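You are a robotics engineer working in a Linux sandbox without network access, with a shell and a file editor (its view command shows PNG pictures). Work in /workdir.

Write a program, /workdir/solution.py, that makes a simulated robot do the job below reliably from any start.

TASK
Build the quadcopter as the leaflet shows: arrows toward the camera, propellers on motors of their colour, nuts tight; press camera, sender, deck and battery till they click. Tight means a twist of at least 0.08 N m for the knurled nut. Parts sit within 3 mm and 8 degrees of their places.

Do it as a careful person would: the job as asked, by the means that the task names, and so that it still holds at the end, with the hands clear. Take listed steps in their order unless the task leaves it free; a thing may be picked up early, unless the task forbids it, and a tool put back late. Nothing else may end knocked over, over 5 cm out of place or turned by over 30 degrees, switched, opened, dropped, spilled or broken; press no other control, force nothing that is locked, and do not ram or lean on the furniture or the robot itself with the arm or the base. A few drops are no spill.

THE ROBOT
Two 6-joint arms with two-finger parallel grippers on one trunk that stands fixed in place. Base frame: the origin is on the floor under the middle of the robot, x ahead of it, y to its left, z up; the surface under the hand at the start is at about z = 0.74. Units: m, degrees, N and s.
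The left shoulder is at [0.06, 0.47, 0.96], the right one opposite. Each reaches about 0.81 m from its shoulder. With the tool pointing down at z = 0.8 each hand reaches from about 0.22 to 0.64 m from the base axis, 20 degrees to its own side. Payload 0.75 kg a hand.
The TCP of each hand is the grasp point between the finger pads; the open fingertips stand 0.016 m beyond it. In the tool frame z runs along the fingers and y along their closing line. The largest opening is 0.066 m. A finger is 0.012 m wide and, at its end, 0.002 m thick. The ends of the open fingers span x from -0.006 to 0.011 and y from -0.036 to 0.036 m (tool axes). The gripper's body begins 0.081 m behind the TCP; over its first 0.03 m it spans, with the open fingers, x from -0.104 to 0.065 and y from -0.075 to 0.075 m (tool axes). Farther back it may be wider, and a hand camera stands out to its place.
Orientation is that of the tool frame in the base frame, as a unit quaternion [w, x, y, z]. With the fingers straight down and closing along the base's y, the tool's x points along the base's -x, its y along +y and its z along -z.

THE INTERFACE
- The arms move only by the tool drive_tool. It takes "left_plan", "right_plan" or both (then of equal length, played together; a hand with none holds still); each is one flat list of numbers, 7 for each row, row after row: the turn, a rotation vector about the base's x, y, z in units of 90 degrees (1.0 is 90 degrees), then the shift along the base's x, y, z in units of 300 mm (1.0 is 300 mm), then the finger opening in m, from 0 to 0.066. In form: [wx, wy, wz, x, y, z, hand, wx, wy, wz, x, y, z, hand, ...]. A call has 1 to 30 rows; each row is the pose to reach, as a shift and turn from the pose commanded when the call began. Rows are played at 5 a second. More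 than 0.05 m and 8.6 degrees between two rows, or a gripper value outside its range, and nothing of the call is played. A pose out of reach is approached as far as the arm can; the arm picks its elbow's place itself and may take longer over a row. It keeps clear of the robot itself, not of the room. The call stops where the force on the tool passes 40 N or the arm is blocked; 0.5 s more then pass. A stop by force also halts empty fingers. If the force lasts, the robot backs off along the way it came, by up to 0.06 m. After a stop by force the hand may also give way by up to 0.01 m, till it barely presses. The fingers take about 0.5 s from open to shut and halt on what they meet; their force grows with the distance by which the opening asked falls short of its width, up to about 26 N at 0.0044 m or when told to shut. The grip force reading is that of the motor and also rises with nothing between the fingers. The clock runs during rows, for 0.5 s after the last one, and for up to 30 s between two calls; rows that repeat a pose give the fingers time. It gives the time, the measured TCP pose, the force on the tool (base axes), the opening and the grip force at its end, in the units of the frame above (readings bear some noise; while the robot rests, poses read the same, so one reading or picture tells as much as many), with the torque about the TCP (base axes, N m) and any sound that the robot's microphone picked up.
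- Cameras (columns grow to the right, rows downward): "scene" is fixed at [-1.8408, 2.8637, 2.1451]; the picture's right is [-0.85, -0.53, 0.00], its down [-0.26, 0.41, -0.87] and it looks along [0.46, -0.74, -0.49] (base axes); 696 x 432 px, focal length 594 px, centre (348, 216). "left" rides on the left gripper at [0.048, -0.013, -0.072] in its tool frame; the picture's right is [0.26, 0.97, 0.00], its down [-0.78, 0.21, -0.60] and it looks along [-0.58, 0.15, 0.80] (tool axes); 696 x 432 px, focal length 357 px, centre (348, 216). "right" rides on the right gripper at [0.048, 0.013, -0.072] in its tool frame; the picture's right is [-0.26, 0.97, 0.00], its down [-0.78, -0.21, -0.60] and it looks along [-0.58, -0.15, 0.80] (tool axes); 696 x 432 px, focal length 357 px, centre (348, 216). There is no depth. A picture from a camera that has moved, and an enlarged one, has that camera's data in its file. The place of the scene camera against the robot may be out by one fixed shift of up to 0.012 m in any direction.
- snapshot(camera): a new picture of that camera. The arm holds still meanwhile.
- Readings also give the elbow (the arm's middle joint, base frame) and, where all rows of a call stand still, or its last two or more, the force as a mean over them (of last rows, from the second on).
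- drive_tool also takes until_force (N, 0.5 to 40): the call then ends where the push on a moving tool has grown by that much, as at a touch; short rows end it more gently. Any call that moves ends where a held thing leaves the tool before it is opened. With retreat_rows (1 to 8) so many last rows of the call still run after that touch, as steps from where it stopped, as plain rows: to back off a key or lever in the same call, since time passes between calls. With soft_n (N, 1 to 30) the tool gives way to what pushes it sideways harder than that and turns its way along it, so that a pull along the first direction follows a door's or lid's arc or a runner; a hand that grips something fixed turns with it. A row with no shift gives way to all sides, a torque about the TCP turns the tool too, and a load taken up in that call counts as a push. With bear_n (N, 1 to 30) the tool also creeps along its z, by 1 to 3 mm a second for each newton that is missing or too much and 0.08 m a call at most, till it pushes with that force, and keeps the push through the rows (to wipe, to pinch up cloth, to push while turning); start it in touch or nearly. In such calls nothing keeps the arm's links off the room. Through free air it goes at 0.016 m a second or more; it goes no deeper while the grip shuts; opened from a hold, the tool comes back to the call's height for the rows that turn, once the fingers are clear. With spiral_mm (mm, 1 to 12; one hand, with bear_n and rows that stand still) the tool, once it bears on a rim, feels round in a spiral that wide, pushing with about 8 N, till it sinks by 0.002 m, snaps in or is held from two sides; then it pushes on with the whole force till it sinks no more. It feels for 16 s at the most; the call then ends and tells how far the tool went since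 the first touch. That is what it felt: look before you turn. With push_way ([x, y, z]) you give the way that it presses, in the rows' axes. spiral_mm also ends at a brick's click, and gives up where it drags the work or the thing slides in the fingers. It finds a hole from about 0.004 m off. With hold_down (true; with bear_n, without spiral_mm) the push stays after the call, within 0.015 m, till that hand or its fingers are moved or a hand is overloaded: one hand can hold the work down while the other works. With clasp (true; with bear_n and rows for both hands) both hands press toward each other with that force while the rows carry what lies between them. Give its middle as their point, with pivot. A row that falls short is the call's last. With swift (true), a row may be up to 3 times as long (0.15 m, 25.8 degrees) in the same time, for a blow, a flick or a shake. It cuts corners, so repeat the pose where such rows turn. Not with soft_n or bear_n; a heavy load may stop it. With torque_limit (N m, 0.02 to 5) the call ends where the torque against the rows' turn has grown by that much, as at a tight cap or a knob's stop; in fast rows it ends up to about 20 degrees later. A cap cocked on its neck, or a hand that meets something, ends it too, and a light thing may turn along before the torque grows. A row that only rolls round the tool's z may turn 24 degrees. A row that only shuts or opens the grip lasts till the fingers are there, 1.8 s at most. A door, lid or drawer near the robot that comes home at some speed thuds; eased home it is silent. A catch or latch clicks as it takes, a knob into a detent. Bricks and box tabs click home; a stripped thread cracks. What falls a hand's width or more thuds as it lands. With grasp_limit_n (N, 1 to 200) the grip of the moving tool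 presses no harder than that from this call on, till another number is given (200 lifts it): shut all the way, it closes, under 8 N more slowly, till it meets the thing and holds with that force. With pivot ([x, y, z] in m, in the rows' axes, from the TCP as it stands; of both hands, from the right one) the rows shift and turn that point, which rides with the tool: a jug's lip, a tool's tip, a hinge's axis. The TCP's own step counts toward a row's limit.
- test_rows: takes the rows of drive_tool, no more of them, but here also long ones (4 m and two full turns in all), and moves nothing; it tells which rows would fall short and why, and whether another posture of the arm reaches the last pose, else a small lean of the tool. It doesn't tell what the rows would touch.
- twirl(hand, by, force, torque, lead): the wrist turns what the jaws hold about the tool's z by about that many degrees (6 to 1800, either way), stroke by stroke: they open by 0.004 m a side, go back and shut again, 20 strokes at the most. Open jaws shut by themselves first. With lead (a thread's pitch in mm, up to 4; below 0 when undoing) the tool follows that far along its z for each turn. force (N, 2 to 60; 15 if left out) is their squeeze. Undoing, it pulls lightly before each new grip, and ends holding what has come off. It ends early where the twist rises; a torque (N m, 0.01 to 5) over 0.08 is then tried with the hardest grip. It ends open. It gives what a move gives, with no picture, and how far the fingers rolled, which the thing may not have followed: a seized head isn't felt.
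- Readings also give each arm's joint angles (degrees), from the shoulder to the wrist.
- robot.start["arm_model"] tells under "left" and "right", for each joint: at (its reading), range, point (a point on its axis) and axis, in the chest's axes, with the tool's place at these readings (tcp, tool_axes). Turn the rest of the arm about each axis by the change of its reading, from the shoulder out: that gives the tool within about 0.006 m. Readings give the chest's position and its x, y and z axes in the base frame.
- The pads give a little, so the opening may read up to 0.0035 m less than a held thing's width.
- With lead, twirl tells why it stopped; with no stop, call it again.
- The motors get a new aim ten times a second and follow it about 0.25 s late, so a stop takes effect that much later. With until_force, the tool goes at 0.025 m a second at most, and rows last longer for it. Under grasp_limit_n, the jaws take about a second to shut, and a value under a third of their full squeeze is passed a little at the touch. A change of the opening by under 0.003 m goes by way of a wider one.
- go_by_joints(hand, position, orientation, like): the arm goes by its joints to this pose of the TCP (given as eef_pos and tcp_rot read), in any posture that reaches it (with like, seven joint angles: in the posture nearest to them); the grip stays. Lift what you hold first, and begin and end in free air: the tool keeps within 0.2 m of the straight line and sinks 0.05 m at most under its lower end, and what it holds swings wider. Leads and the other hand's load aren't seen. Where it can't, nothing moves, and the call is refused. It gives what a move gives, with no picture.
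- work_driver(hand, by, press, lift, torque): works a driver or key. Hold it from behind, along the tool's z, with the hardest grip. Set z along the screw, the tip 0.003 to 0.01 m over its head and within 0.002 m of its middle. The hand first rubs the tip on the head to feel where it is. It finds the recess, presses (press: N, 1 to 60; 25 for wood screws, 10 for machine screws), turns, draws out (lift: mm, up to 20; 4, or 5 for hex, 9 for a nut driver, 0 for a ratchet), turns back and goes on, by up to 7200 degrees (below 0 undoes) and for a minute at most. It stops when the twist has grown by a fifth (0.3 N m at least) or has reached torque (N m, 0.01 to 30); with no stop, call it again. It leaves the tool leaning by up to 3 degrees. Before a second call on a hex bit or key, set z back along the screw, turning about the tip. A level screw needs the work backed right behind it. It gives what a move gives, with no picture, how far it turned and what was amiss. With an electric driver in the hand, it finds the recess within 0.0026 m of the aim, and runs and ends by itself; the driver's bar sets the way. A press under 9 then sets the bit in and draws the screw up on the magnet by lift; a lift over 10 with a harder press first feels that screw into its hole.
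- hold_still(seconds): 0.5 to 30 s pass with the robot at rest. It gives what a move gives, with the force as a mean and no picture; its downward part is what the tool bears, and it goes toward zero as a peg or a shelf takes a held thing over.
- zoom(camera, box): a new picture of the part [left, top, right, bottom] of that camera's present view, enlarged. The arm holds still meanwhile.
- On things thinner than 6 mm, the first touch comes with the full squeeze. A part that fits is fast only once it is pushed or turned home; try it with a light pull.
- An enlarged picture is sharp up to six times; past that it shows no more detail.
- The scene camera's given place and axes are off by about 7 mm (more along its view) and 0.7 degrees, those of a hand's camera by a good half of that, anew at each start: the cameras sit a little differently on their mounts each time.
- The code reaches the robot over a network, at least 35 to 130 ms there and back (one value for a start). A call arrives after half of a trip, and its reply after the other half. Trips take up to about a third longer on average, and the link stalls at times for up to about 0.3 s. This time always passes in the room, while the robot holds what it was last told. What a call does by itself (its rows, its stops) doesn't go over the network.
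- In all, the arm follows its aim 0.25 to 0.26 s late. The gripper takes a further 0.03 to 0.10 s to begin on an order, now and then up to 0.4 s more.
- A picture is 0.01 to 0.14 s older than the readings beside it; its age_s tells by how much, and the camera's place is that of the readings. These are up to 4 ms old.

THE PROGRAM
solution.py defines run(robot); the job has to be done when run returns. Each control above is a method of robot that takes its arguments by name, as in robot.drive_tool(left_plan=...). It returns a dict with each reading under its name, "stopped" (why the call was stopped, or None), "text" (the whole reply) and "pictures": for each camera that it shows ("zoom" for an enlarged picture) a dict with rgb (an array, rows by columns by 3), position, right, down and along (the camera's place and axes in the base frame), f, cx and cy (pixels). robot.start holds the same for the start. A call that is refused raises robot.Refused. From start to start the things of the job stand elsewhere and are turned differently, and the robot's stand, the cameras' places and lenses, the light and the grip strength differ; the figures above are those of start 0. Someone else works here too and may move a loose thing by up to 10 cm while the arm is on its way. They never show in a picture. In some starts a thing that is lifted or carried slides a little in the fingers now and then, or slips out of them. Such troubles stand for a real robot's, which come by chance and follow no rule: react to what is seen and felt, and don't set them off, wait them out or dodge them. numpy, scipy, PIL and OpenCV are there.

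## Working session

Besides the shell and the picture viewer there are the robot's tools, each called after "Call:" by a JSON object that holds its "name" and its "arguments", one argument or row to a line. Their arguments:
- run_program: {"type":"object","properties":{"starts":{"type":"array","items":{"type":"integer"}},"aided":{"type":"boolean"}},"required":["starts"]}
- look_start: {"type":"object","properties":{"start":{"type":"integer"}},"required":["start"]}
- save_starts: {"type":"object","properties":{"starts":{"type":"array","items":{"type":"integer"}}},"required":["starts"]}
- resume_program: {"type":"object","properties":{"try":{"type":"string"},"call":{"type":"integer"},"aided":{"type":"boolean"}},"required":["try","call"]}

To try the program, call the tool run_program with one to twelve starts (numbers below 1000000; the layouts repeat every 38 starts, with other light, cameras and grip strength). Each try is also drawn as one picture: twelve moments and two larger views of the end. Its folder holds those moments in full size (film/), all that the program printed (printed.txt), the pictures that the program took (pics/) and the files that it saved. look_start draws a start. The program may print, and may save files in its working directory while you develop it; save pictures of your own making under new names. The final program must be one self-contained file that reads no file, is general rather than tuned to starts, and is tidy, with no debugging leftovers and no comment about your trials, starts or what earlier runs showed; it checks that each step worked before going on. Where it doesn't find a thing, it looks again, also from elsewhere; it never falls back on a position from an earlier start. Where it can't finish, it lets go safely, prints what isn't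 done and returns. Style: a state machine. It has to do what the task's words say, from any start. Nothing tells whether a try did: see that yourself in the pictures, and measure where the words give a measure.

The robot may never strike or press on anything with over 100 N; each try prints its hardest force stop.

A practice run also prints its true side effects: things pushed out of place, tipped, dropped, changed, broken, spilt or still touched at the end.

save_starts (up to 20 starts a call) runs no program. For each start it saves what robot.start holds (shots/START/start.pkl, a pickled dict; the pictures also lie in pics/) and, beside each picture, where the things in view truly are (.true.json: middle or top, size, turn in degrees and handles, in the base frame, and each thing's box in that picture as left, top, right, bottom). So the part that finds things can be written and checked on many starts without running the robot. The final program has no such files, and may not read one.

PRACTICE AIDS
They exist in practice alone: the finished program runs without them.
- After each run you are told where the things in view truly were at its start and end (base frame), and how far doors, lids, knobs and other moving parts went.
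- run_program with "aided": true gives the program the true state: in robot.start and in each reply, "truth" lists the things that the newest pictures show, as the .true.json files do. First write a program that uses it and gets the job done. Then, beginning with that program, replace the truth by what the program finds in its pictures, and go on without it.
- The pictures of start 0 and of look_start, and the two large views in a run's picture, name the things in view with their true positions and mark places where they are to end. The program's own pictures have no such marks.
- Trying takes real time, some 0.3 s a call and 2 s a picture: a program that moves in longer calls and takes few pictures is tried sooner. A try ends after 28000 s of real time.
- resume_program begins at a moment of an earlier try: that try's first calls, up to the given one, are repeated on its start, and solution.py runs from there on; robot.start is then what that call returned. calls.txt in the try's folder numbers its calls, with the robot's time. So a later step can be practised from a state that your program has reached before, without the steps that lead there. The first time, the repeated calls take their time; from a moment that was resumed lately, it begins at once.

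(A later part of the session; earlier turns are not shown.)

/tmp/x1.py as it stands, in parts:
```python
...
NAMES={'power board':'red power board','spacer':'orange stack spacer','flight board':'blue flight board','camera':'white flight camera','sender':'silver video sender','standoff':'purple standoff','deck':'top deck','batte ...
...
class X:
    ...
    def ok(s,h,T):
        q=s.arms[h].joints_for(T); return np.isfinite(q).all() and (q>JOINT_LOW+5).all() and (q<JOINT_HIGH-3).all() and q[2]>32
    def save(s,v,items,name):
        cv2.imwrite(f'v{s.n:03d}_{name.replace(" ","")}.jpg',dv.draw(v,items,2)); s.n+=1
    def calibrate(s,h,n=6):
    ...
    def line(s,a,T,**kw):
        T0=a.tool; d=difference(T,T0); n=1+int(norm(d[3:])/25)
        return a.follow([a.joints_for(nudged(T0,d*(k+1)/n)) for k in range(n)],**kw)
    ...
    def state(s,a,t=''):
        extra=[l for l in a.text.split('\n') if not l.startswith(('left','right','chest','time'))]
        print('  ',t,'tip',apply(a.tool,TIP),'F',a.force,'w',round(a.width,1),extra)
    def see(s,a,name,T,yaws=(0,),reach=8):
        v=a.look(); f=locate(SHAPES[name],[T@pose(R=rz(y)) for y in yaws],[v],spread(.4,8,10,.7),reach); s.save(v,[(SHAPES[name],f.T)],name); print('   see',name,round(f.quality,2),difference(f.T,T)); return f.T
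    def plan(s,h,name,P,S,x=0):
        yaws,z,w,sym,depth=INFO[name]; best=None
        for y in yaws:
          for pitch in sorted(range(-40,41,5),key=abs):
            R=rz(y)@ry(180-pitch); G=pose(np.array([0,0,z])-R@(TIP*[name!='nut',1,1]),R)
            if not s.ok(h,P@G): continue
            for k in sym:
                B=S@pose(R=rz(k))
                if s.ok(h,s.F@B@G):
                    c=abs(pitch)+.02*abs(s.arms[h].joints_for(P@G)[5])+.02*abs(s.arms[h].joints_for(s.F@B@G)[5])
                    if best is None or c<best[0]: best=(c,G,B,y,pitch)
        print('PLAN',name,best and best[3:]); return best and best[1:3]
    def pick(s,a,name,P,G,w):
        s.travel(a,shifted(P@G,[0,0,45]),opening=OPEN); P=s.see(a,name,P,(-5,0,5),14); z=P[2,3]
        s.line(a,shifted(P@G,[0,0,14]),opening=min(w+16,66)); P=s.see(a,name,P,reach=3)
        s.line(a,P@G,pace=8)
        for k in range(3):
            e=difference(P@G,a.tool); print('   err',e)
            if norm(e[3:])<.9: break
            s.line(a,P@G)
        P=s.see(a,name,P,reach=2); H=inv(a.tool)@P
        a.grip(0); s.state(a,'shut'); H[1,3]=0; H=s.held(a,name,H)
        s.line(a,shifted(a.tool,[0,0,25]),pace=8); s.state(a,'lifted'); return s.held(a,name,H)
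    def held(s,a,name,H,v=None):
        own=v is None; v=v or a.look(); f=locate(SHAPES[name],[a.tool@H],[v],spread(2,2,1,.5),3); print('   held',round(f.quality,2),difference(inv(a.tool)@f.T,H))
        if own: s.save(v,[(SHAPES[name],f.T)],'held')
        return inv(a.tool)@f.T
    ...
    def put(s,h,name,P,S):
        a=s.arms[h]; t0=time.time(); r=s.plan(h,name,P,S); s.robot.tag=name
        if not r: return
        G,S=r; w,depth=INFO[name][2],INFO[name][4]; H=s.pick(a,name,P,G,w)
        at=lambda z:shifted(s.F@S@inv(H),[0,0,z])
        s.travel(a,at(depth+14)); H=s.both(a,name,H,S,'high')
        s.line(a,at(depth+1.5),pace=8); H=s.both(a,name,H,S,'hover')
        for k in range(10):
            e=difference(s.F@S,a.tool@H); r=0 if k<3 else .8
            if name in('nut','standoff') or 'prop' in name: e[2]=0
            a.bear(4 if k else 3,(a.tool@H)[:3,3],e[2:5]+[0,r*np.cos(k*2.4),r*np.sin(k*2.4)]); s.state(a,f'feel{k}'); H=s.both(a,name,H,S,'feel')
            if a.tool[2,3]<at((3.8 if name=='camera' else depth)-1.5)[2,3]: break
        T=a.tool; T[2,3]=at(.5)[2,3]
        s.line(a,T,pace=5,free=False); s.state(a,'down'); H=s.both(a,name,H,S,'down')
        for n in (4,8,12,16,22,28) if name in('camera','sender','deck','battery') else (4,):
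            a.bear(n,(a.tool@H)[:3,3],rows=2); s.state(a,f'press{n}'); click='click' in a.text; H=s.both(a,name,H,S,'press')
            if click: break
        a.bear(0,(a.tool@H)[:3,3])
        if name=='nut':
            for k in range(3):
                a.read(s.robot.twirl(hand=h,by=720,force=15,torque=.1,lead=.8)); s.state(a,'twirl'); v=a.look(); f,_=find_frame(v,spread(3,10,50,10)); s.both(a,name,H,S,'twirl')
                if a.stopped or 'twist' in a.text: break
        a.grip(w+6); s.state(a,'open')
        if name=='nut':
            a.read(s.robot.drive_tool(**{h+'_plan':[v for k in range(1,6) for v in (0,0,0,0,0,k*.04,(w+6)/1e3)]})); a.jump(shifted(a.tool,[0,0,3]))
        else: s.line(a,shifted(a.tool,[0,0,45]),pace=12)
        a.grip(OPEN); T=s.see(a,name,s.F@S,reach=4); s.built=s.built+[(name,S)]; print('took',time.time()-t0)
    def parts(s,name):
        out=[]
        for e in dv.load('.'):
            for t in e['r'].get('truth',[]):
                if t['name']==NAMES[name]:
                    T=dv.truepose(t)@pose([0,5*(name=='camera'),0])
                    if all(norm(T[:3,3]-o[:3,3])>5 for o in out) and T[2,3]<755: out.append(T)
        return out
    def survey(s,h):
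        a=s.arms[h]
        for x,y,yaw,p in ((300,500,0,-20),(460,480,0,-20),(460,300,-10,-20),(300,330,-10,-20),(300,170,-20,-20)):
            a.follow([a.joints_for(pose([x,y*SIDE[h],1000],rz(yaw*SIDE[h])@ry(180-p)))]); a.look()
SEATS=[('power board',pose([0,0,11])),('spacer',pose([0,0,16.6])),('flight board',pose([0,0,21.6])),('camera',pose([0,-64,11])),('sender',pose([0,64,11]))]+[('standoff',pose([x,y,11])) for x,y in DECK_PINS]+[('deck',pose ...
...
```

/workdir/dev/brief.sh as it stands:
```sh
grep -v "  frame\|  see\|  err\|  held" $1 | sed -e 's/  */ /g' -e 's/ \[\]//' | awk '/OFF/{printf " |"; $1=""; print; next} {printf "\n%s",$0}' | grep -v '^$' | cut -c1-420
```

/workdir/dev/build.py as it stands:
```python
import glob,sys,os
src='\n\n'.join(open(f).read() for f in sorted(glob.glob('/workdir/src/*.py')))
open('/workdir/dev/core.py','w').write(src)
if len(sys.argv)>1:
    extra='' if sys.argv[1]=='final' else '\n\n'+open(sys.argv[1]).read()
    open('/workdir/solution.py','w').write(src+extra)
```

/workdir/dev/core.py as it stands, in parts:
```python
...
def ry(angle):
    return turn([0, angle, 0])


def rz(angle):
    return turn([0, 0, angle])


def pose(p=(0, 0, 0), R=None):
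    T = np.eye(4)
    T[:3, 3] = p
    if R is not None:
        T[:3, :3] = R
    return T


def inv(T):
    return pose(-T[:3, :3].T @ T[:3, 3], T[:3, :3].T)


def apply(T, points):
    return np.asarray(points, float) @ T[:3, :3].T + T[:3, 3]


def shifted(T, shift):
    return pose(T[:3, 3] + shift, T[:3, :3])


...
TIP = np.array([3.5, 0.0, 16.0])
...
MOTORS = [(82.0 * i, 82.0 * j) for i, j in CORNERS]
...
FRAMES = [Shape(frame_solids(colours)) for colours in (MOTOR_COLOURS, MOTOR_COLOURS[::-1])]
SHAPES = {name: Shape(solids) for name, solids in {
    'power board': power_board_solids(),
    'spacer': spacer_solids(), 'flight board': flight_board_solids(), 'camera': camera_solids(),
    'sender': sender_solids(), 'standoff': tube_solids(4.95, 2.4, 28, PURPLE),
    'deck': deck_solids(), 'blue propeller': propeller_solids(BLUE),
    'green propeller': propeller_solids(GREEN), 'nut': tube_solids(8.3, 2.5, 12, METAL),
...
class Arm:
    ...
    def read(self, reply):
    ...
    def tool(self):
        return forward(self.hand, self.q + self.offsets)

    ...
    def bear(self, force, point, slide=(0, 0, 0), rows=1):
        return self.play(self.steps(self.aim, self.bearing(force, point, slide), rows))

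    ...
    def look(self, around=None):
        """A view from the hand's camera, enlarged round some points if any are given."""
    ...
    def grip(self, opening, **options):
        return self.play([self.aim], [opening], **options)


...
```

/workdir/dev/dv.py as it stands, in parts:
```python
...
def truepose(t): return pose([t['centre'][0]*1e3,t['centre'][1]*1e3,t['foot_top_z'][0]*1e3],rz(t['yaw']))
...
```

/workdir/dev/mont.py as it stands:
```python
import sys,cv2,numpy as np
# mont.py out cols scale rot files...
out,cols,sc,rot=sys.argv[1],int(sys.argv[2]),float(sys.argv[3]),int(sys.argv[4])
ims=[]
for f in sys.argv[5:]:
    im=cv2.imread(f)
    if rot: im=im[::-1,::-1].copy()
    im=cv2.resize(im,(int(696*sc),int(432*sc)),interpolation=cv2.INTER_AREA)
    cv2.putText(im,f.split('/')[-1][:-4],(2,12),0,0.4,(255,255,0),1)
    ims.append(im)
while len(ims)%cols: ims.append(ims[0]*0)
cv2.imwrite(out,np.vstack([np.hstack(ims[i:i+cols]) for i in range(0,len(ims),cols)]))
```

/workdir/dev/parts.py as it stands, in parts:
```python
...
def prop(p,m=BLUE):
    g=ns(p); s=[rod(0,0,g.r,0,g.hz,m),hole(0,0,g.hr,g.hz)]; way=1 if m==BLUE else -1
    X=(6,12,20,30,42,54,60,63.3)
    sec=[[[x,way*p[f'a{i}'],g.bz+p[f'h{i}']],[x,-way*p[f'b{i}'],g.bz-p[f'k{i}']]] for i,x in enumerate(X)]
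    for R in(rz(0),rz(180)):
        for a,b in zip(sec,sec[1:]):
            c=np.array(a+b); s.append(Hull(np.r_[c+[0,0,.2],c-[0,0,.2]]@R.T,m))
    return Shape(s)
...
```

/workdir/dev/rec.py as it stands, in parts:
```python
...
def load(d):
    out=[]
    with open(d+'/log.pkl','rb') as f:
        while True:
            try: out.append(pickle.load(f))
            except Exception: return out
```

```bash
cd /workdir; sh dev/brief.sh runs/013_start23/out.txt | sed 's/tip \[[^]]*\]//' | cut -c1-220| grep -v "^ open\|^took"; cd runs/013_start1; grep -A7 "PLAN nut" out.txt | cut -c1-100; python ../../dev/mont.py /tmp/m.png 3 0.75 0 v002* v006* v024* v025* v026* v028* v030* v034* v036* v037* v038* v039*
```

```text
left [ 0. -0.22 0.5 -0.3 -0.59 -2.37] [1. 0.11 0.2 0.06 0.12 0.12 1. 1. 1. 2.5 2.5 2.5 ] [0.16 0.15 0.08 0.2 0.16 0.29] 7
PLAN camera (90, 0)
 shut  F [-5.7 3. 0.1] w 17.9
 lifted  F [ 2.4 -2.1 -3.5] w 17.9 | OFF [ 0.45 -1.02 -0.27 0.75 -1.29 20.03]
 | OFF [ 0.32 -0.41 -0.05 -0.26 0.97 9.52]
 feel0  F [-0.7 2.3 2.8] w 17.9 | OFF [ 0.96 -0.57 -0.39 -0.87 0.93 6.71]
 feel1  F [-4.9 6.9 1.4] w 17.9 | OFF [ 0.32 1.03 0.64 -1.17 -0.7 2.72]
 feel2  F [-2.2 2.8 2.7] w 17.9 | OFF [ 0.36 0.91 0.08 -0.42 0.04 -0.05]
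 down  F [-3.5 6.5 -2.7] w 17.9 | OFF [ 0.48 -0.01 0.2 0.07 0.22 -0.81]
 press4  F [ 1.3 -1.4 2.2] w 18.0 | OFF [ 0.43 0.34 0.22 -0.16 0.4 -0.92]
 press8  F [-5.1 9.2 8.9] w 18.0 | OFF [ 0.34 0.47 0.31 -0.18 0.4 -0.96]
 press12  F [-4.9 7.4 12.8] w 18.0 | OFF [ 0.39 0.3 0.09 -0.13 0.41 -0.94]
 press16  F [-5. 8.4 15.7] w 18.0 | OFF [ 0.34 0.16 0.12 -0.08 0.41 -0.95]
 press22  F [-4.7 8.7 19.7] w 18.0 | OFF [ 0.4 0.31 0.17 -0.09 0.42 -0.97]
 press28  F [ 1.7 -2.8 24.7] w 18.0 | OFF [ 0.45 0.14 0.13 -0.15 0.45 -1. ]
PLAN sender None
PLAN standoff (300, 0)
 shut  F [-1.8 0.4 4.3] w 8.9
 lifted  F [ 0.4 -0.6 -4. ] w 8.9 | OFF [-0.01 0.5 -0.17 1.76 -3.33 47.48]
 | OFF [-0.22 0.37 -0.13 -0.54 -0.8 34.66]
 feel0  F [-1. 2.3 1.2] w 8.6 | OFF [-0.41 0.53 -0.15 -0.51 -0.76 33.51]
 down  F [ 0.7 -0.7 1.7] w 8.5 | OFF [-0.39 0.18 0.19 0.92 0.71 0.51]
 press4  F [ 1.3 -2.9 1.4] w 8.5 | OFF [-0.07 -0.29 0.2 0.92 0.71 -2.05]
PLAN standoff (90, 5)
 shut  F [ 5.3 -5.1 -0.5] w 8.5
 lifted  F [ 0.9 -0.4 -3.9] w 8.5 | OFF [ 2.68 -2.03 -0.12 1.63 0.29 48.53]
 | OFF [ 0.18 -0.2 -0.17 -0.04 0.87 37.66]
 feel0  F [ 0.5 -0.3 1. ] w 8.5 | OFF [-0.41 0.2 -0.12 -0.77 -0.52 34.25]
 feel1  F [-2.7 4.7 5. ] w 8.5 | OFF [-0.5 0.14 -0.13 -0.33 -0.22 31.87]
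 down  F [ 1. -2.7 1.7] w 8.5 | OFF [ 0.07 -0.85 -0.03 1.15 1.55 1.74]
 press4  F [-2.3 3.4 2.9] w 8.5 | OFF [ 0.38 -0.89 0.15 1.1 1.61 -1.12]
PLAN standoff (60, -15)
 shut  F [11.1 -5.1 0.6] w 8.6
 lifted  F [ 2.3 -0.9 -2.3] w 8.6 | OFF [ 1.16 -1.06 0.22 1.68 1.13 52.16]
 | OFF [ 0.45 -0.74 0.09 1.67 -1.37 38.29]
 feel0  F [ 3.4 -5.2 7.4] w 8.6 | OFF [ 0.89 -0.57 0.08 -0.21 -1.37 33.51]
 down  F [ 0.2 -0.8 1.8] w 8.5 | OFF [ 0.42 -0.16 0.1 -0.84 -0.81 1.54]
 press4  F [ 4.3 -4.1 6.9] w 8.5 | OFF [ 0.53 0.12 -0.02 -1.05 -0.68 -1.66]
PLAN standoff (60, 10)
 shut  F [ 1.6 -1.6 -0.5] w 8.5
 lifted  F [-1.1 -0.5 -4. ] w 8.5 | OFF [-0.71 0.02 -0.23 0.33 0.13 46.97]
 | OFF [-0.5 0.03 0.25 -1.58 1.06 34.68]
 feel0  F [-4.7 6.5 1.4] w 8.5 | OFF [-1.13 -0.17 0.29 -0.2 0.64 31.86]
 down  F [ 0.8 -1.2 2. ] w 8.5 | OFF [-1.3 -0.28 0.24 0.93 0.85 2.37]
 press4  F [ 0.2 -0.3 2.8] w 8.5 | OFF [-1.15 -0.37 0.27 1.04 0.92 1.41]
PLAN deck (90, -5)
 shut  F [-0.5 0.5 4.8] w 40.7
 lifted  F [ 3.6 0.1 -3.6] w 40.7 | OFF [-0.21 0.33 -0.19 -0. -1.91 20.69]
 | OFF [-0.04 -0.03 0.13 0.32 -1.39 7.67]
 feel0  F [ 1.3 -0.8 0.6] w 40.7 | OFF [ 0.3 -0.02 -0.06 0.12 -0.02 5.85]
 feel1  F [ 1.3 -1.8 1.9] w 40.7 | OFF [ 0.27 0.04 -0.07 -0.43 -0.02 3.35]
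 down  F [-0.7 0.1 3.2] w 40.7 | OFF [0.34 0.05 0.02 0.34 0.38 0.94]
 press4  F [ 3.3 -5.7 8.9] w 40.8 ['heard: snap'] | OFF [-0.15 -0.33 -0. 0.02 -0.01 -0.57]
 press8  F [ 0.9 -0.4 9.2] w 40.7 | OFF [-0.19 -0.24 0. 0.08 -0.11 -0.81]
 press12  F [-4.8 7.1 10.8] w 40.7 | OFF [-0.17 -0.39 0.01 0.07 -0.19 -0.96]
 press16  F [ 2.4 -2.7 16.5] w 40.7 | OFF [-0.1 -0.35 -0.02 0.07 -0.18 -0.98]
 press22  F [-3.6 6. 18.3] w 40.7 | OFF [-0.14 -0.41 0. 0.03 -0.18 -0.98]
 press28  F [-1.5 3.2 20.3] w 40.7 | OFF [-0.13 -0.35 0.01 0.06 -0.19 -0.98]
PLAN battery (90, 10)
 shut  F [-1.8 0.5 0.4] w 34.6
 lifted  F [ 0.5 -0.3 -5.9] w 34.6
STOP stopped in row 9 (left hand): the held thing left the tool; the commanded pose is now the measured one | OFF [ 2.12 -1.33 -1.54 -149.3 84.54 68.5 ]
 | OFF [ 1.96 -2.17 0.24 2.72 4.11 34.9 ]
 feel0  F [ 6.8 -11.1 -1.3] w 0.0 | OFF [ 1.29 -0.6 0.22 -2.17 -0.58 34.91]
 feel1  F [ 2.1 -3.7 -1.7] w 0.0 | OFF [ 1.74 -0.53 0.3 -1.16 -0.45 34.76]
 feel2  F [ 8.4 -12.3 -1.9] w 0.0 | OFF [ 2.38 -0.28 0.27 -1.9 0.26 34.01]
 feel3  F [ 6.6 -10.1 -0.7] w 0.0 | OFF [ 2.81 -1.31 0.09 -2.18 0.07 33.72]
 feel4  F [ 6.9 -9.9 -1.4] w 0.0 | OFF [ 3.19 -2.31 0.15 -2.04 -0.44 32.65]
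 feel5  F [ 6.1 -9.4 -1.5] w 0.0 | OFF [ 3.96 -4.42 -0.26 -1.23 0.04 32.59]
 feel6  F [ 7. -9.9 -0.3] w 0.0 | OFF [ 4.08 -3.67 0.67 -2.64 -0.93 31.32]
 feel7  F [ 6.1 -9.6 -1.2] w 0.0 | OFF [ 4.77 -6.36 -0.29 -1.03 -0.48 30.64]
 feel8  F [ 5.9 -10.1 -1. ] w 0.0 | OFF [ 5.25 -6.58 0.45 -1.84 0.85 30.12]
 feel9  F [ 6. -10.1 -1.8] w 0.0 | OFF [ 5.03 -7.62 0.32 -1.74 -1.63 29.26]
 down  F [ 3. -5.7 -0.3] w 0.0 | OFF [ 6.97 -9.11 0.33 -1.73 -0.21 12.43]
 press4  F [ 5.7 -8.1 -1.9] w 0.0 | OFF [ 6.47 -8.18 0.67 -2.88 -0.82 11.94]
 press8  F [ 4.9 -7.9 -1.4] w 0.0 | OFF [ 6.26 -6.54 0.77 -5.28 -2.92 6.82]
 press12  F [ 5. -8.3 -2.2] w 0.0 | OFF [ 5.65 -4.68 1.15 -10.28 -6.41 -2.64]
 press16  F [ 6.5 -10.6 -0.4] w 0.0 | OFF [ 3.66 -4.08 2.09 -14.56 -8.81 -9.77]
 press22  F [ 5.7 -8.1 4.4] w 0.0 | OFF [ 3.68 -4.52 2.2 -15.84 -9.56 -9.68]
 press28  F [ 8.1 -9.7 6.8] w 0.0 | OFF [ 3.86 -4.6 2.9 -17.22 -10.86 -9.93]
PLAN nut (210, 0)
   see nut 0.82 [ 0.03 -0.17  5.08 -0.95  2.01  0.31]
   see nut 0.79 [-0.04 -0.06 -0.29  0.22  0.11 -0.51]
   err [-0.2   0.27  0.18 -1.08 -0.12 -0.88]
   err [-0.18  0.28  0.04 -0.92 -0.17 -0.81]
   err [-0.18  0.28  0.04 -0.92 -0.17 -0.81]
   see nut 0.74 [-0.05 -0.14 -0.1   0.23  0.12 -0.11]
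   shut tip [ 497.02 -272.14  744.39] F [-1.8 -1.8  4.4] w 19.4 []
--
PLAN nut (300, 0)
   see nut 0.02 [  0.    -0.     0.    -4.41 -11.81  -0.01]
   see nut 0.01 [-0.   -0.    0.    2.77  0.47  0.02]
   err [ 0.07 -0.37 -0.13 -0.18 -0.07  0.69]
   see nut 0.01 [ 0.    0.01  0.   -1.03  1.54  0.01]
   shut tip [ 485.13 -348.88  747.1 ] F [-2.2 -0.2  1.9] w 0.0 []
   held 0.0 [-0. -0.  0. -0.  0.  0.]
   lifted tip [ 484.68 -349.72  771.67] F [ 0.2  0.3 -2.7] w 0.0 []
```

View /tmp/m.png

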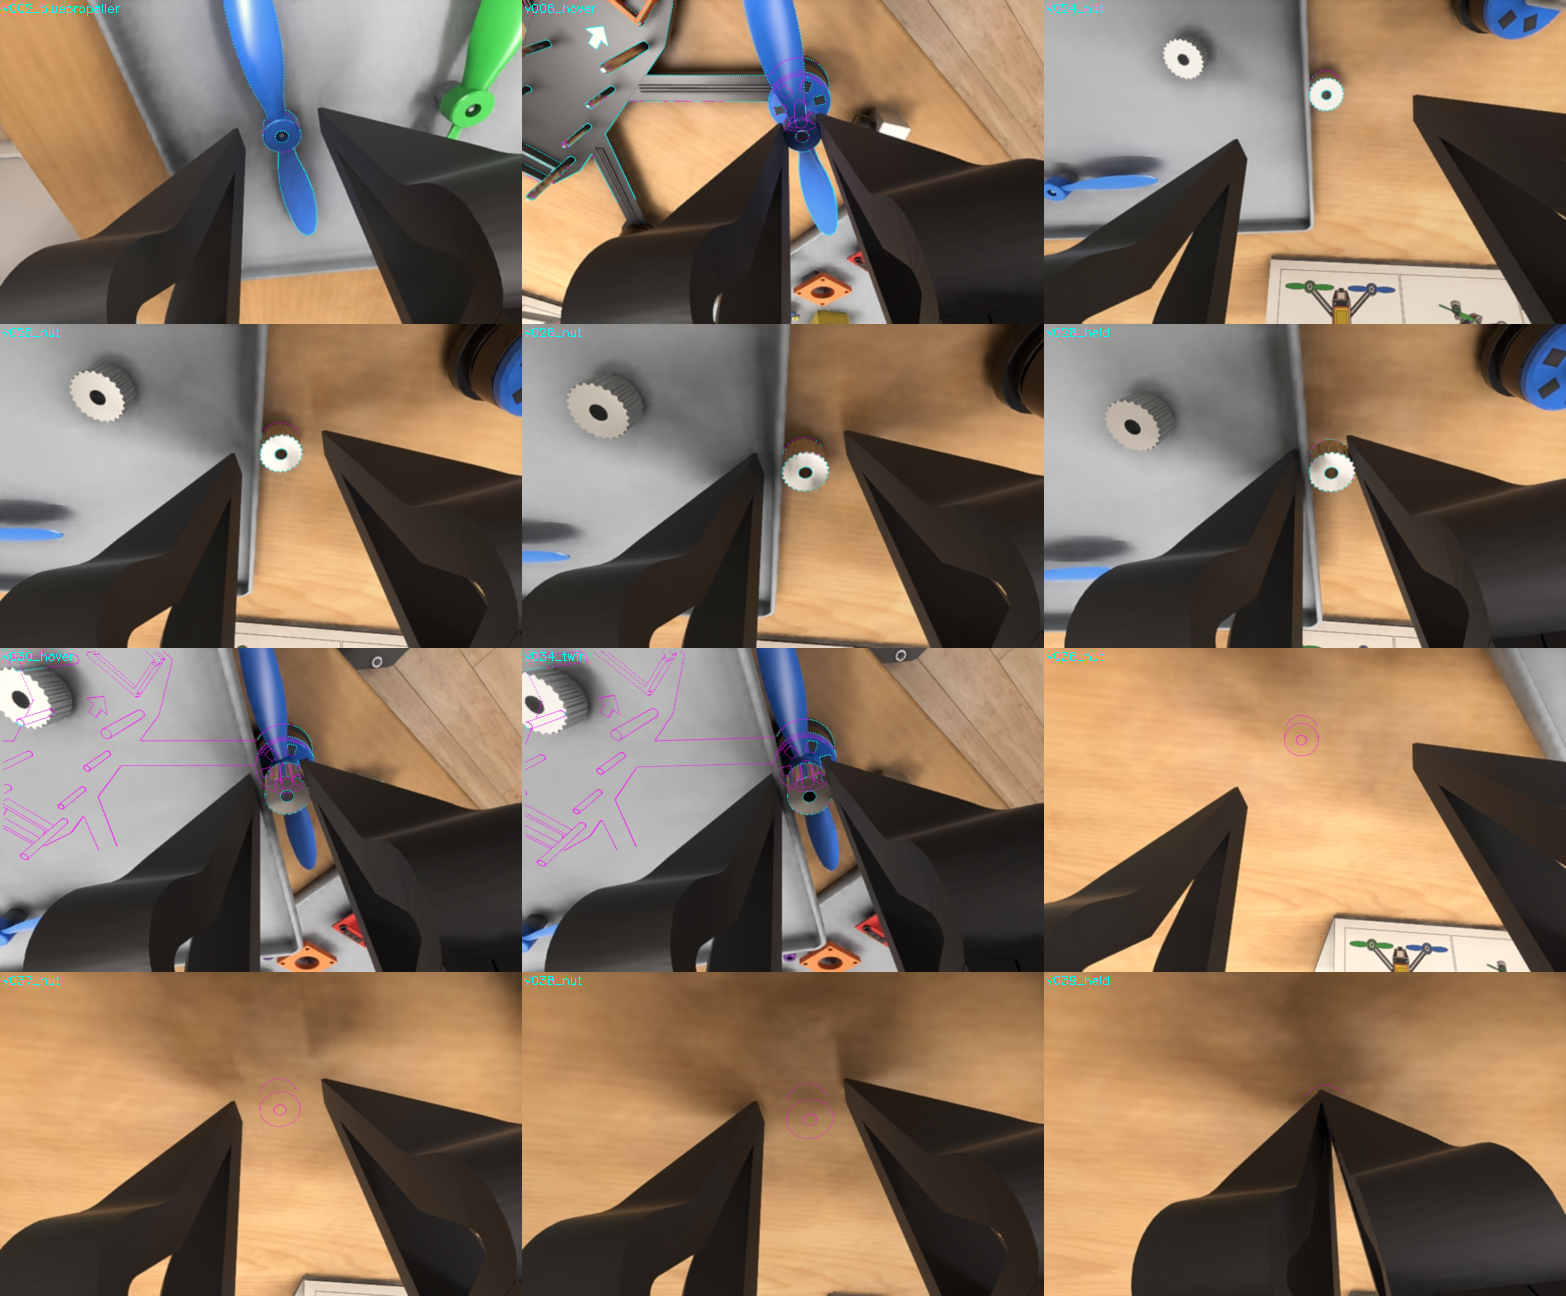

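```bash
cd /workdir
cat > /tmp/t.py <<'E'
import sys; sys.path.insert(0,'/workdir/dev')
from dv import *
for run in ('012_start0','013_start23','013_start1'):
    for e in load('runs/'+run):
        if 'heard' in e['r']['text']: print(run,e['n'],e['name'],e['tag'],e['r'].get('heard'))
E
python /tmp/t.py; cd runs/013_start23; ls v*.jpg | tr '\n' ' ' | sed 's/.jpg//g' | cut -c1-1200;  python ../../dev/mont.py /tmp/m.png 3 0.75 0 v006* v016* v017* v019* v022* v024* v027* v028* v069* v078* v083* v084*
```

```text
013_start23 194 drive_tool deck snap
v000_camera v001_camera v002_camera v003_held v004_held v005_high v006_hover v007_feel v008_feel v009_feel v010_down v011_press v012_press v013_press v014_press v015_press v016_press v017_camera v018_standoff v019_standoff v020_standoff v021_held v022_held v023_high v024_hover v025_feel v026_down v027_press v028_standoff v029_standoff v030_standoff v031_standoff v032_held v033_held v034_high v035_hover v036_feel v037_feel v038_down v039_press v040_standoff v041_standoff v042_standoff v043_standoff v044_held v045_held v046_high v047_hover v048_feel v049_down v050_press v051_standoff v052_standoff v053_standoff v054_standoff v055_held v056_held v057_high v058_hover v059_feel v060_down v061_press v062_standoff v063_deck v064_deck v065_deck v066_held v067_held v068_high v069_hover v070_feel v071_feel v072_down v073_press v074_press v075_press v076_press v077_press v078_press v079_deck v080_battery v081_battery v082_battery v083_held v084_held v085_high v086_hover v087_feel v088_feel v089_feel v090_feel v091_feel v092_feel v093_feel v094_feel v095_feel v096_feel v097_down v098_press v099_press v100_press v101_press v102_press v103_press v104_battery 
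```

View /tmp/m.png

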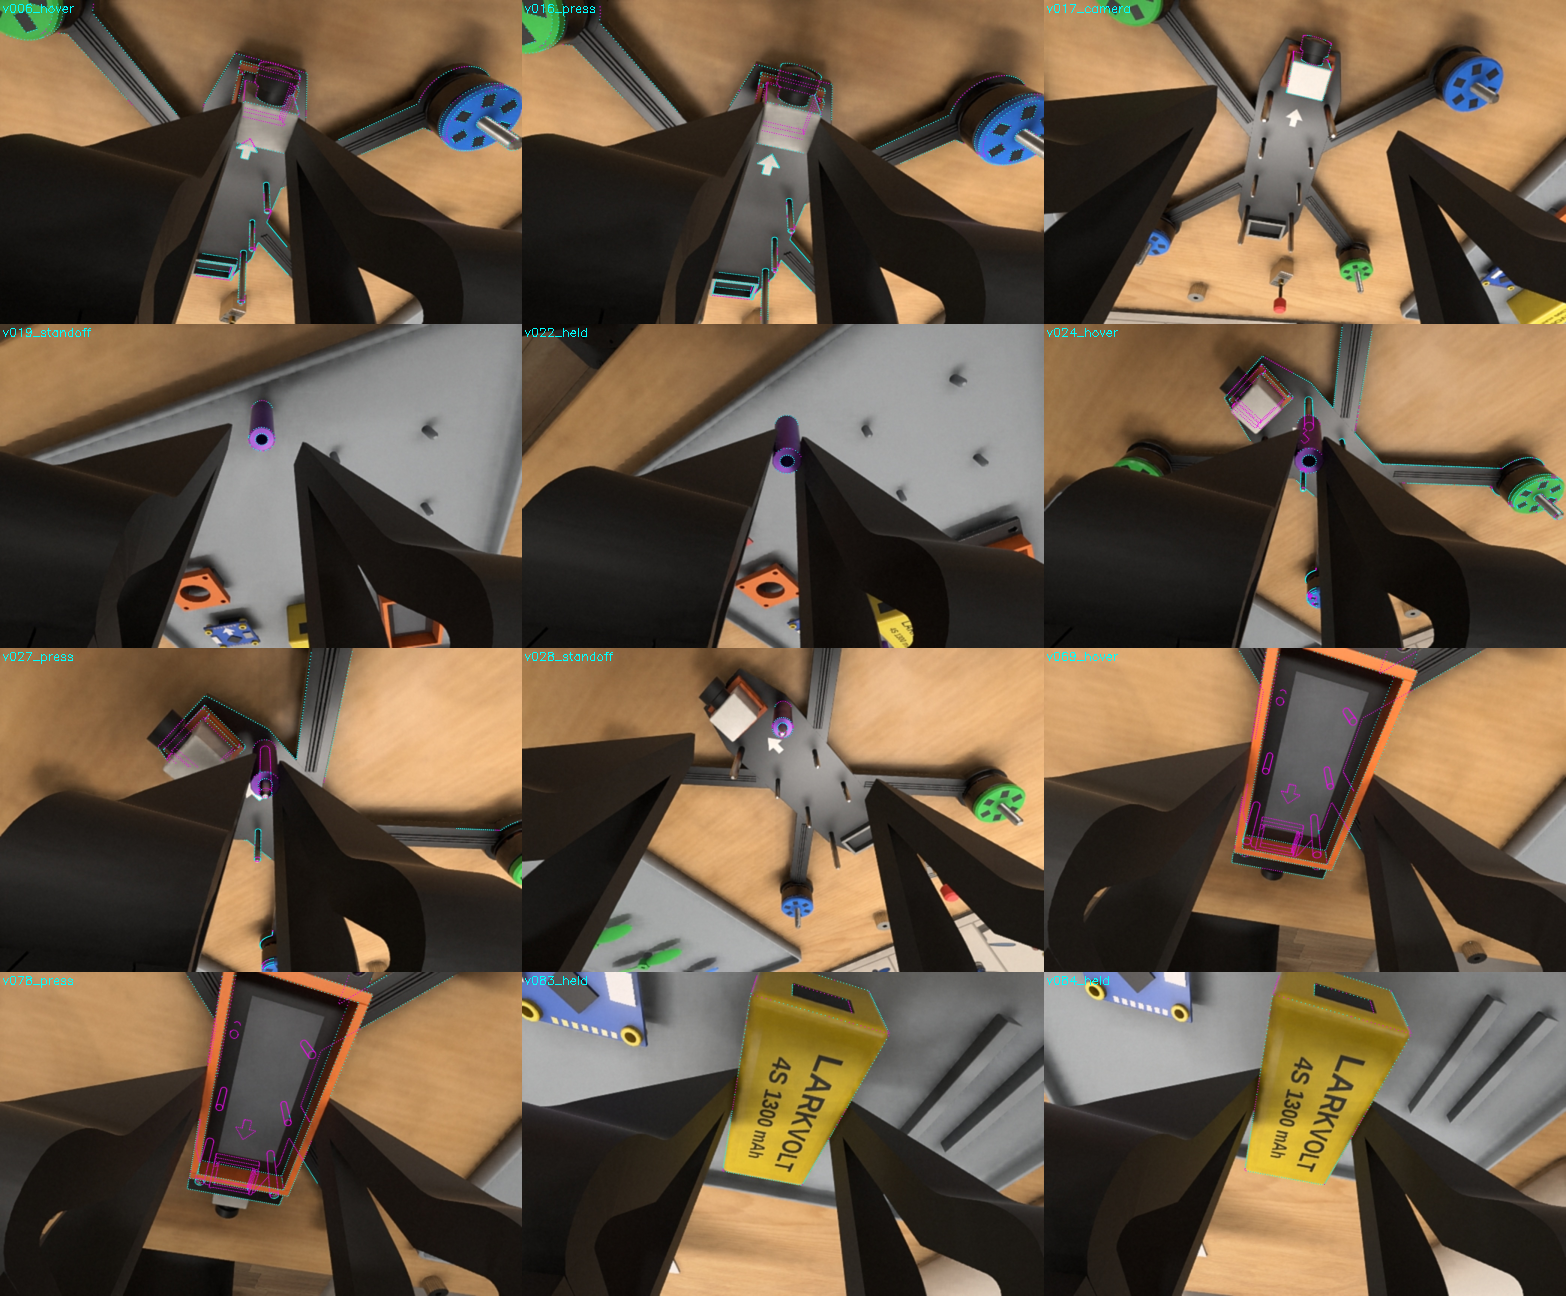

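```bash
cd /workdir; python - <<'E'
p='/workdir/dev/exp.py'; s=open(p).read()
s=s.replace("            if not s.ok(h,P@G): continue\n","            if not s.ok(h,P@G) or s.rim(P@G,w): continue\n")
s=s.replace("    def pick(s,","""    def rim(s,T,w):
        pts=apply(T,[[x,k*y,16] for x in(-3,3,10) for k in(-1,1) for y in np.arange(w/2,w/2+12,1.5)])
        for t in s.trays:
            l=apply(inv(dv.truepose(t)),pts); d=np.maximum(np.abs(l[:,0])-t['size'][0]*500,np.abs(l[:,1])-t['size'][1]*500)
            if ((d>-6)&(d<3)&(l[:,2]<15)).any(): return True
    def pick(s,""")
s=s.replace("        out=[]\n        for e in dv.load('.'):\n","        out=[]; s.trays=list({t['name']:t for e in dv.load('.') for t in e['r'].get('truth',[]) if 'tray' in t['name']}.values())\n        for e in dv.load('.'):\n")
s=s.replace("click='click' in a.text","click='heard' in a.text").replace("(4,8,12,16,22,28)","(4,8,14,22)")
s=s.replace("        a.bear(0,(a.tool@H)[:3,3])\n","""        if name in('camera','sender','deck','battery'):
            T=a.tool; F=s.F; s.line(a,shifted(T,[0,0,5]),free=False); s.state(a,'pull'); v=a.look(); s.save(v,[(FRAMES[0],F)],'pull'); s.line(a,T,free=False); s.state(a,'back'); a.bear(15,(a.tool@H)[:3,3],rows=8); s.state(a,'again')
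        a.bear(1,(a.tool@H)[:3,3])
""")
s=s.replace("                if a.stopped or 'twist' in a.text: break\n","                print('TRUTH',[(t['name'],t['centre'],t['yaw']) for t in dv.load('.')[-1]['r']['truth'] if t['centre'][2]>.76 and t['centre'][0]<.6],a.q)\n")
open(p,'w').write(s)
E
cat dev/exp.py > /tmp/x1.py; cat >> /tmp/x1.py <<'E'
def run(robot):
    x=X(robot)
    if x.F[1,3]>0:
        x.calibrate('left',8); a=x.arms['left']; SHAPES['frame']=FRAMES[0]
        for pitch,to in ((25,pose([380,30,740],rz(135))),(45,pose([450,20,740],rz(135))),(20,pose([380,0,740],rz(180)))):
            for y,p in ((90,pitch),(90,-pitch),(270,pitch),(270,-pitch)):
                R=rz(y)@ry(180-p); G=pose(np.array([0,0,5])-R@TIP,R)
                if x.ok('left',x.F@G) and x.ok('left',to@G): break
            else: print('none'); continue
            H=x.pick(a,'frame',x.F,G,48); x.line(a,shifted(a.tool,[0,0,30]),pace=10); x.line(a,shifted(to@G,[0,0,55]),pace=20); x.state(a,'carried'); H=x.held(a,'frame',H)
            x.line(a,to@G,pace=8,free=False); x.state(a,'down'); a.grip(60); x.line(a,shifted(a.tool,[0,0,60])); x.F=x.see(a,'frame',to)
    elif x.F[1,3]>-50:
        x.survey('left'); x.calibrate('left',8); P={n:x.parts(n) for n in NAMES}
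        for n,S in SEATS:
            if P[n]: x.put('left',n,P[n].pop(0),S)
    else:
        x.survey('right'); x.calibrate('right',8); P={n:x.parts(n) for n in NAMES}; print(x.trays)
        for i in (2,3):
            n=['blue propeller','green propeller'][i%2]; x.put('right',n,P[n].pop(0),pose([*MOTORS[i],30]))
        for i in (2,3): x.put('right','nut',P['nut'].pop(0),pose([*MOTORS[i],38]))
E
python dev/build.py /tmp/x1.py
```

```text
(no output)
```

Call:
{"name": "run_program", "arguments": {
  "starts": [23,1,29],
  "aided": true
}}

```text
start 23: the program crashed; ended at 266 s after 265 calls; force stops 0; side effects: quad pillar is still touched; picture: runs/014_start23/film.png
truly, at the start (base frame, m): quadcopter frame middle [0.418, -0.026, 0.763], turned -89.0 degrees; red power board middle [0.35, 0.22, 0.754], turned -2.0 degrees; orange stack spacer middle [0.42, 0.217, 0.753], turned -92.0 degrees; blue flight board middle [0.49, 0.215, 0.754], turned -92.0 degrees; purple standoff middle [0.315, 0.309, 0.758], turned 35.0 degrees; purple standoff middle [0.412, 0.106, 0.754], turned -134.0 degrees; purple standoff middle [0.578, 0.241, 0.758], turned -153.0 degrees; blue propeller middle [0.349, -0.326, 0.756], turned -87.0 degrees; green propeller middle [0.481, -0.333, 0.756], turned -98.0 degrees; blue propeller middle [0.547, -0.337, 0.756], turned -89.0 degrees; green propeller middle [0.415, -0.33, 0.756], turned -100.0 degrees; white flight camera middle [0.544, 0.208, 0.754], turned -154.0 degrees; top deck middle [0.506, 0.359, 0.757], turned -92.0 degrees; yellow flight battery middle [0.513, 0.284, 0.759], turned -92.0 degrees; knurled nut middle [0.637, -0.376, 0.746], turned 154.0 degrees; knurled nut middle [0.603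, -0.074, 0.746], turned -82.0 degrees
truly, at the end (base frame, m): quadcopter frame middle [0.419, -0.019, 0.782], turned 55.0 degrees; red power board middle [0.42, -0.019, 0.773], turned 55.0 degrees; orange stack spacer middle [0.441, 0.122, 0.742], turned -55.0 degrees; blue flight board middle [0.488, 0.211, 0.754], turned -90.0 degrees; purple standoff middle [0.263, 0.335, 0.78], turned -90.0 degrees; blue propeller middle [0.349, -0.326, 0.756], turned -87.0 degrees; green propeller middle [0.481, -0.333, 0.756], turned -98.0 degrees; blue propeller middle [0.547, -0.337, 0.756], turned -89.0 degrees; green propeller middle [0.415, -0.33, 0.756], turned -100.0 degrees; white flight camera middle [0.546, 0.208, 0.754], turned -153.0 degrees; top deck middle [0.506, 0.359, 0.757], turned -92.0 degrees; yellow flight battery middle [0.51, 0.284, 0.759], turned -93.0 degrees; knurled nut middle [0.637, -0.376, 0.746], turned 154.0 degrees; grey electronics tray middle [0.448, 0.286, 0.747], turned -92.0 degrees; grey propeller tray middle [0.449, -0.306, 0.749], turned -93.0 degrees
Traceback (most recent call last):
  File "solution.py", line 1083, in run
    if P[n]: x.put('left',n,P[n].pop(0),S)
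             ~~~~~^^^^^^^^^^^^^^^^^^^^^^^^
  File "solution.py", line 1032, in put
    s.travel(a,at(depth+14)); H=s.both(a,name,H,S,'high')
    ~~~~~~~~^^^^^^^^^^^^^^^^
  File "solution.py", line 985, in travel
    if not a.follow([a.joints_for(x) for x in(A,B,T)],**kw): print('STOP',a.stopped)
           ~~~~~~~~^^^^^^^^^^^^^^^^^^^^^^^^^^^^^^^^^^^^^^^^
  File "solution.py", line 772, in follow
    aims += self.steps(aims[-1], self.aim_for(q, q - last), 1 + int(shift / pace))
                                                                ~~~^^^^^^^^^^^^^^
ValueError: cannot convert float NaN to integer

start 1: the program crashed; ended at 197 s after 120 calls; force stops 0; side effects: none; picture: runs/014_start1/film.png
truly, at the start (base frame, m): quadcopter frame middle [0.378, -0.119, 0.763], turned -95.0 degrees; red power board middle [0.36, 0.115, 0.754], turned 0.0 degrees; orange stack spacer middle [0.43, 0.115, 0.753], turned -90.0 degrees; blue flight board middle [0.5, 0.115, 0.754], turned -90.0 degrees; purple standoff middle [0.279, 0.207, 0.754], turned 54.0 degrees; purple standoff middle [0.425, 0.064, 0.758], turned 77.0 degrees; purple standoff middle [0.316, 0.111, 0.758], turned -157.0 degrees; blue propeller middle [0.374, -0.451, 0.756], turned -77.0 degrees; green propeller middle [0.505, -0.436, 0.756], turned -88.0 degrees; blue propeller middle [0.57, -0.428, 0.756], turned -79.0 degrees; green propeller middle [0.439, -0.443, 0.756], turned -90.0 degrees; silver video sender middle [0.413, 0.328, 0.762], turned 4.0 degrees; top deck middle [0.564, -0.013, 0.746], turned -51.0 degrees; yellow flight battery middle [0.496, 0.185, 0.759], turned -61.0 degrees; knurled nut middle [0.501, -0.272, 0.746], turned 170.0 degrees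; knurled nut middle [0.488, -0.337, 0.75], turned 83.0 degrees
truly, at the end (base frame, m): quadcopter frame middle [0.383, -0.117, 0.763], turned -95.0 degrees; red power board middle [0.36, 0.115, 0.754], turned 0.0 degrees; orange stack spacer middle [0.43, 0.115, 0.753], turned -90.0 degrees; blue flight board middle [0.5, 0.115, 0.754], turned -90.0 degrees; purple standoff middle [0.279, 0.207, 0.754], turned 54.0 degrees; purple standoff middle [0.425, 0.064, 0.758], turned 77.0 degrees; purple standoff middle [0.316, 0.111, 0.758], turned -157.0 degrees; blue propeller middle [0.458, -0.206, 0.774], turned 25.0 degrees; green propeller middle [0.473, -0.043, 0.774], turned -100.0 degrees; white flight camera middle [0.292, 0.018, 0.75], turned 27.0 degrees; silver video sender middle [0.413, 0.328, 0.762], turned 4.0 degrees; top deck middle [0.564, -0.013, 0.746], turned -51.0 degrees; yellow flight battery middle [0.496, 0.185, 0.759], turned -61.0 degrees; knurled nut middle [0.472, -0.043, 0.788], turned -151.0 degrees; knurled nut middle [0.55, -0.166, 0.746], turned 71.0 degrees; knurled nut middle [0.27, -0.328, 0.746], turned -93.0 degrees
  r = _umath_linalg.det(a, signature=signature)
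Traceback (most recent call last):
  File "solution.py", line 1088, in run
    for i in (2,3): x.put('right','nut',P['nut'].pop(0),pose([*MOTORS[i],38]))
                    ~~~~~^^^^^^^^^^^^^^^^^^^^^^^^^^^^^^^^^^^^^^^^^^^^^^^^^^^^^
  File "solution.py", line 1053, in put
    a.read(s.robot.drive_tool(**{h+'_plan':[v for k in range(1,6) for v in (0,0,0,0,0,k*.04,(w+6)/1e3)]})); a.jump(shifted(a.tool,[0,0,3]))
                                                                                                            ~~~~~~^^^^^^^^^^^^^^^^^^^^^^^^^
  File "solution.py", line 798, in jump
    turned = np.roll(Rotation.from_matrix(T[:3, :3]).as_quat(), 1)
                     ~~~~~~~~~~~~~~~~~~~~^^^^^^^^^^^
  File "scipy/spatial/transform/_rotation.pyx", line 1159, in scipy.spatial.transform._rotation.Rotation.from_matrix
numpy.linalg.LinAlgError: SVD did not converge

start 29: the program ran to its end; ended at 67 s after 52 calls; force stops 0; side effects: none; picture: runs/014_start29/film.png
truly, at the start (base frame, m): quadcopter frame middle [0.464, 0.019, 0.763], turned 99.0 degrees; red power board middle [0.367, 0.219, 0.754], turned -2.0 degrees; orange stack spacer middle [0.437, 0.216, 0.753], turned -92.0 degrees; blue flight board middle [0.507, 0.213, 0.754], turned -92.0 degrees; purple standoff middle [0.432, 0.424, 0.754], turned -119.0 degrees; purple standoff middle [0.389, 0.449, 0.754], turned -59.0 degrees; blue propeller middle [0.362, -0.286, 0.756], turned -85.0 degrees; green propeller middle [0.494, -0.288, 0.756], turned -96.0 degrees; blue propeller middle [0.56, -0.288, 0.756], turned -87.0 degrees; green propeller middle [0.428, -0.287, 0.756], turned -98.0 degrees; silver video sender middle [0.381, 0.402, 0.766], turned 54.0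 degrees; top deck middle [0.523, 0.358, 0.757], turned -92.0 degrees; yellow flight battery middle [0.618, -0.012, 0.755], turned 0.0 degrees; knurled nut middle [0.525, -0.163, 0.75], turned -87.0 degrees; knurled nut middle [0.646, -0.356, 0.746], turned 99.0 degrees; grey propeller tray middle [0.461, -0.262, 0.749], turned -91.0 degrees
truly, at the end (base frame, m): quadcopter frame middle [0.375, 0.002, 0.763], turned -180.0 degrees; red power board middle [0.367, 0.219, 0.754], turned -2.0 degrees; orange stack spacer middle [0.437, 0.216, 0.753], turned -92.0 degrees; blue flight board middle [0.507, 0.213, 0.754], turned -92.0 degrees; purple standoff middle [0.277, -0.064, 0.754], turned -29.0 degrees; blue propeller middle [0.362, -0.286, 0.756], turned -85.0 degrees; green propeller middle [0.494, -0.288, 0.756], turned -96.0 degrees; blue propeller middle [0.56, -0.288, 0.756], turned -87.0 degrees; green propeller middle [0.428, -0.287, 0.756], turned -98.0 degrees; white flight camera middle [0.304, -0.002, 0.75], turned -145.0 degrees; silver video sender middle [0.381, 0.402, 0.766], turned 54.0 degrees; top deck middle [0.523, 0.358, 0.757], turned -92.0 degrees; yellow flight battery middle [0.618, -0.012, 0.755], turned 0.0 degrees; knurled nut middle [0.607, -0.081, 0.746], turned -121.0 degrees; knurled nut middle [0.292, -0.223, 0.746], turned 50.0 degrees; knurled nut middle [0.646, -0.356, 0.746], turned 99.0 degrees
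```

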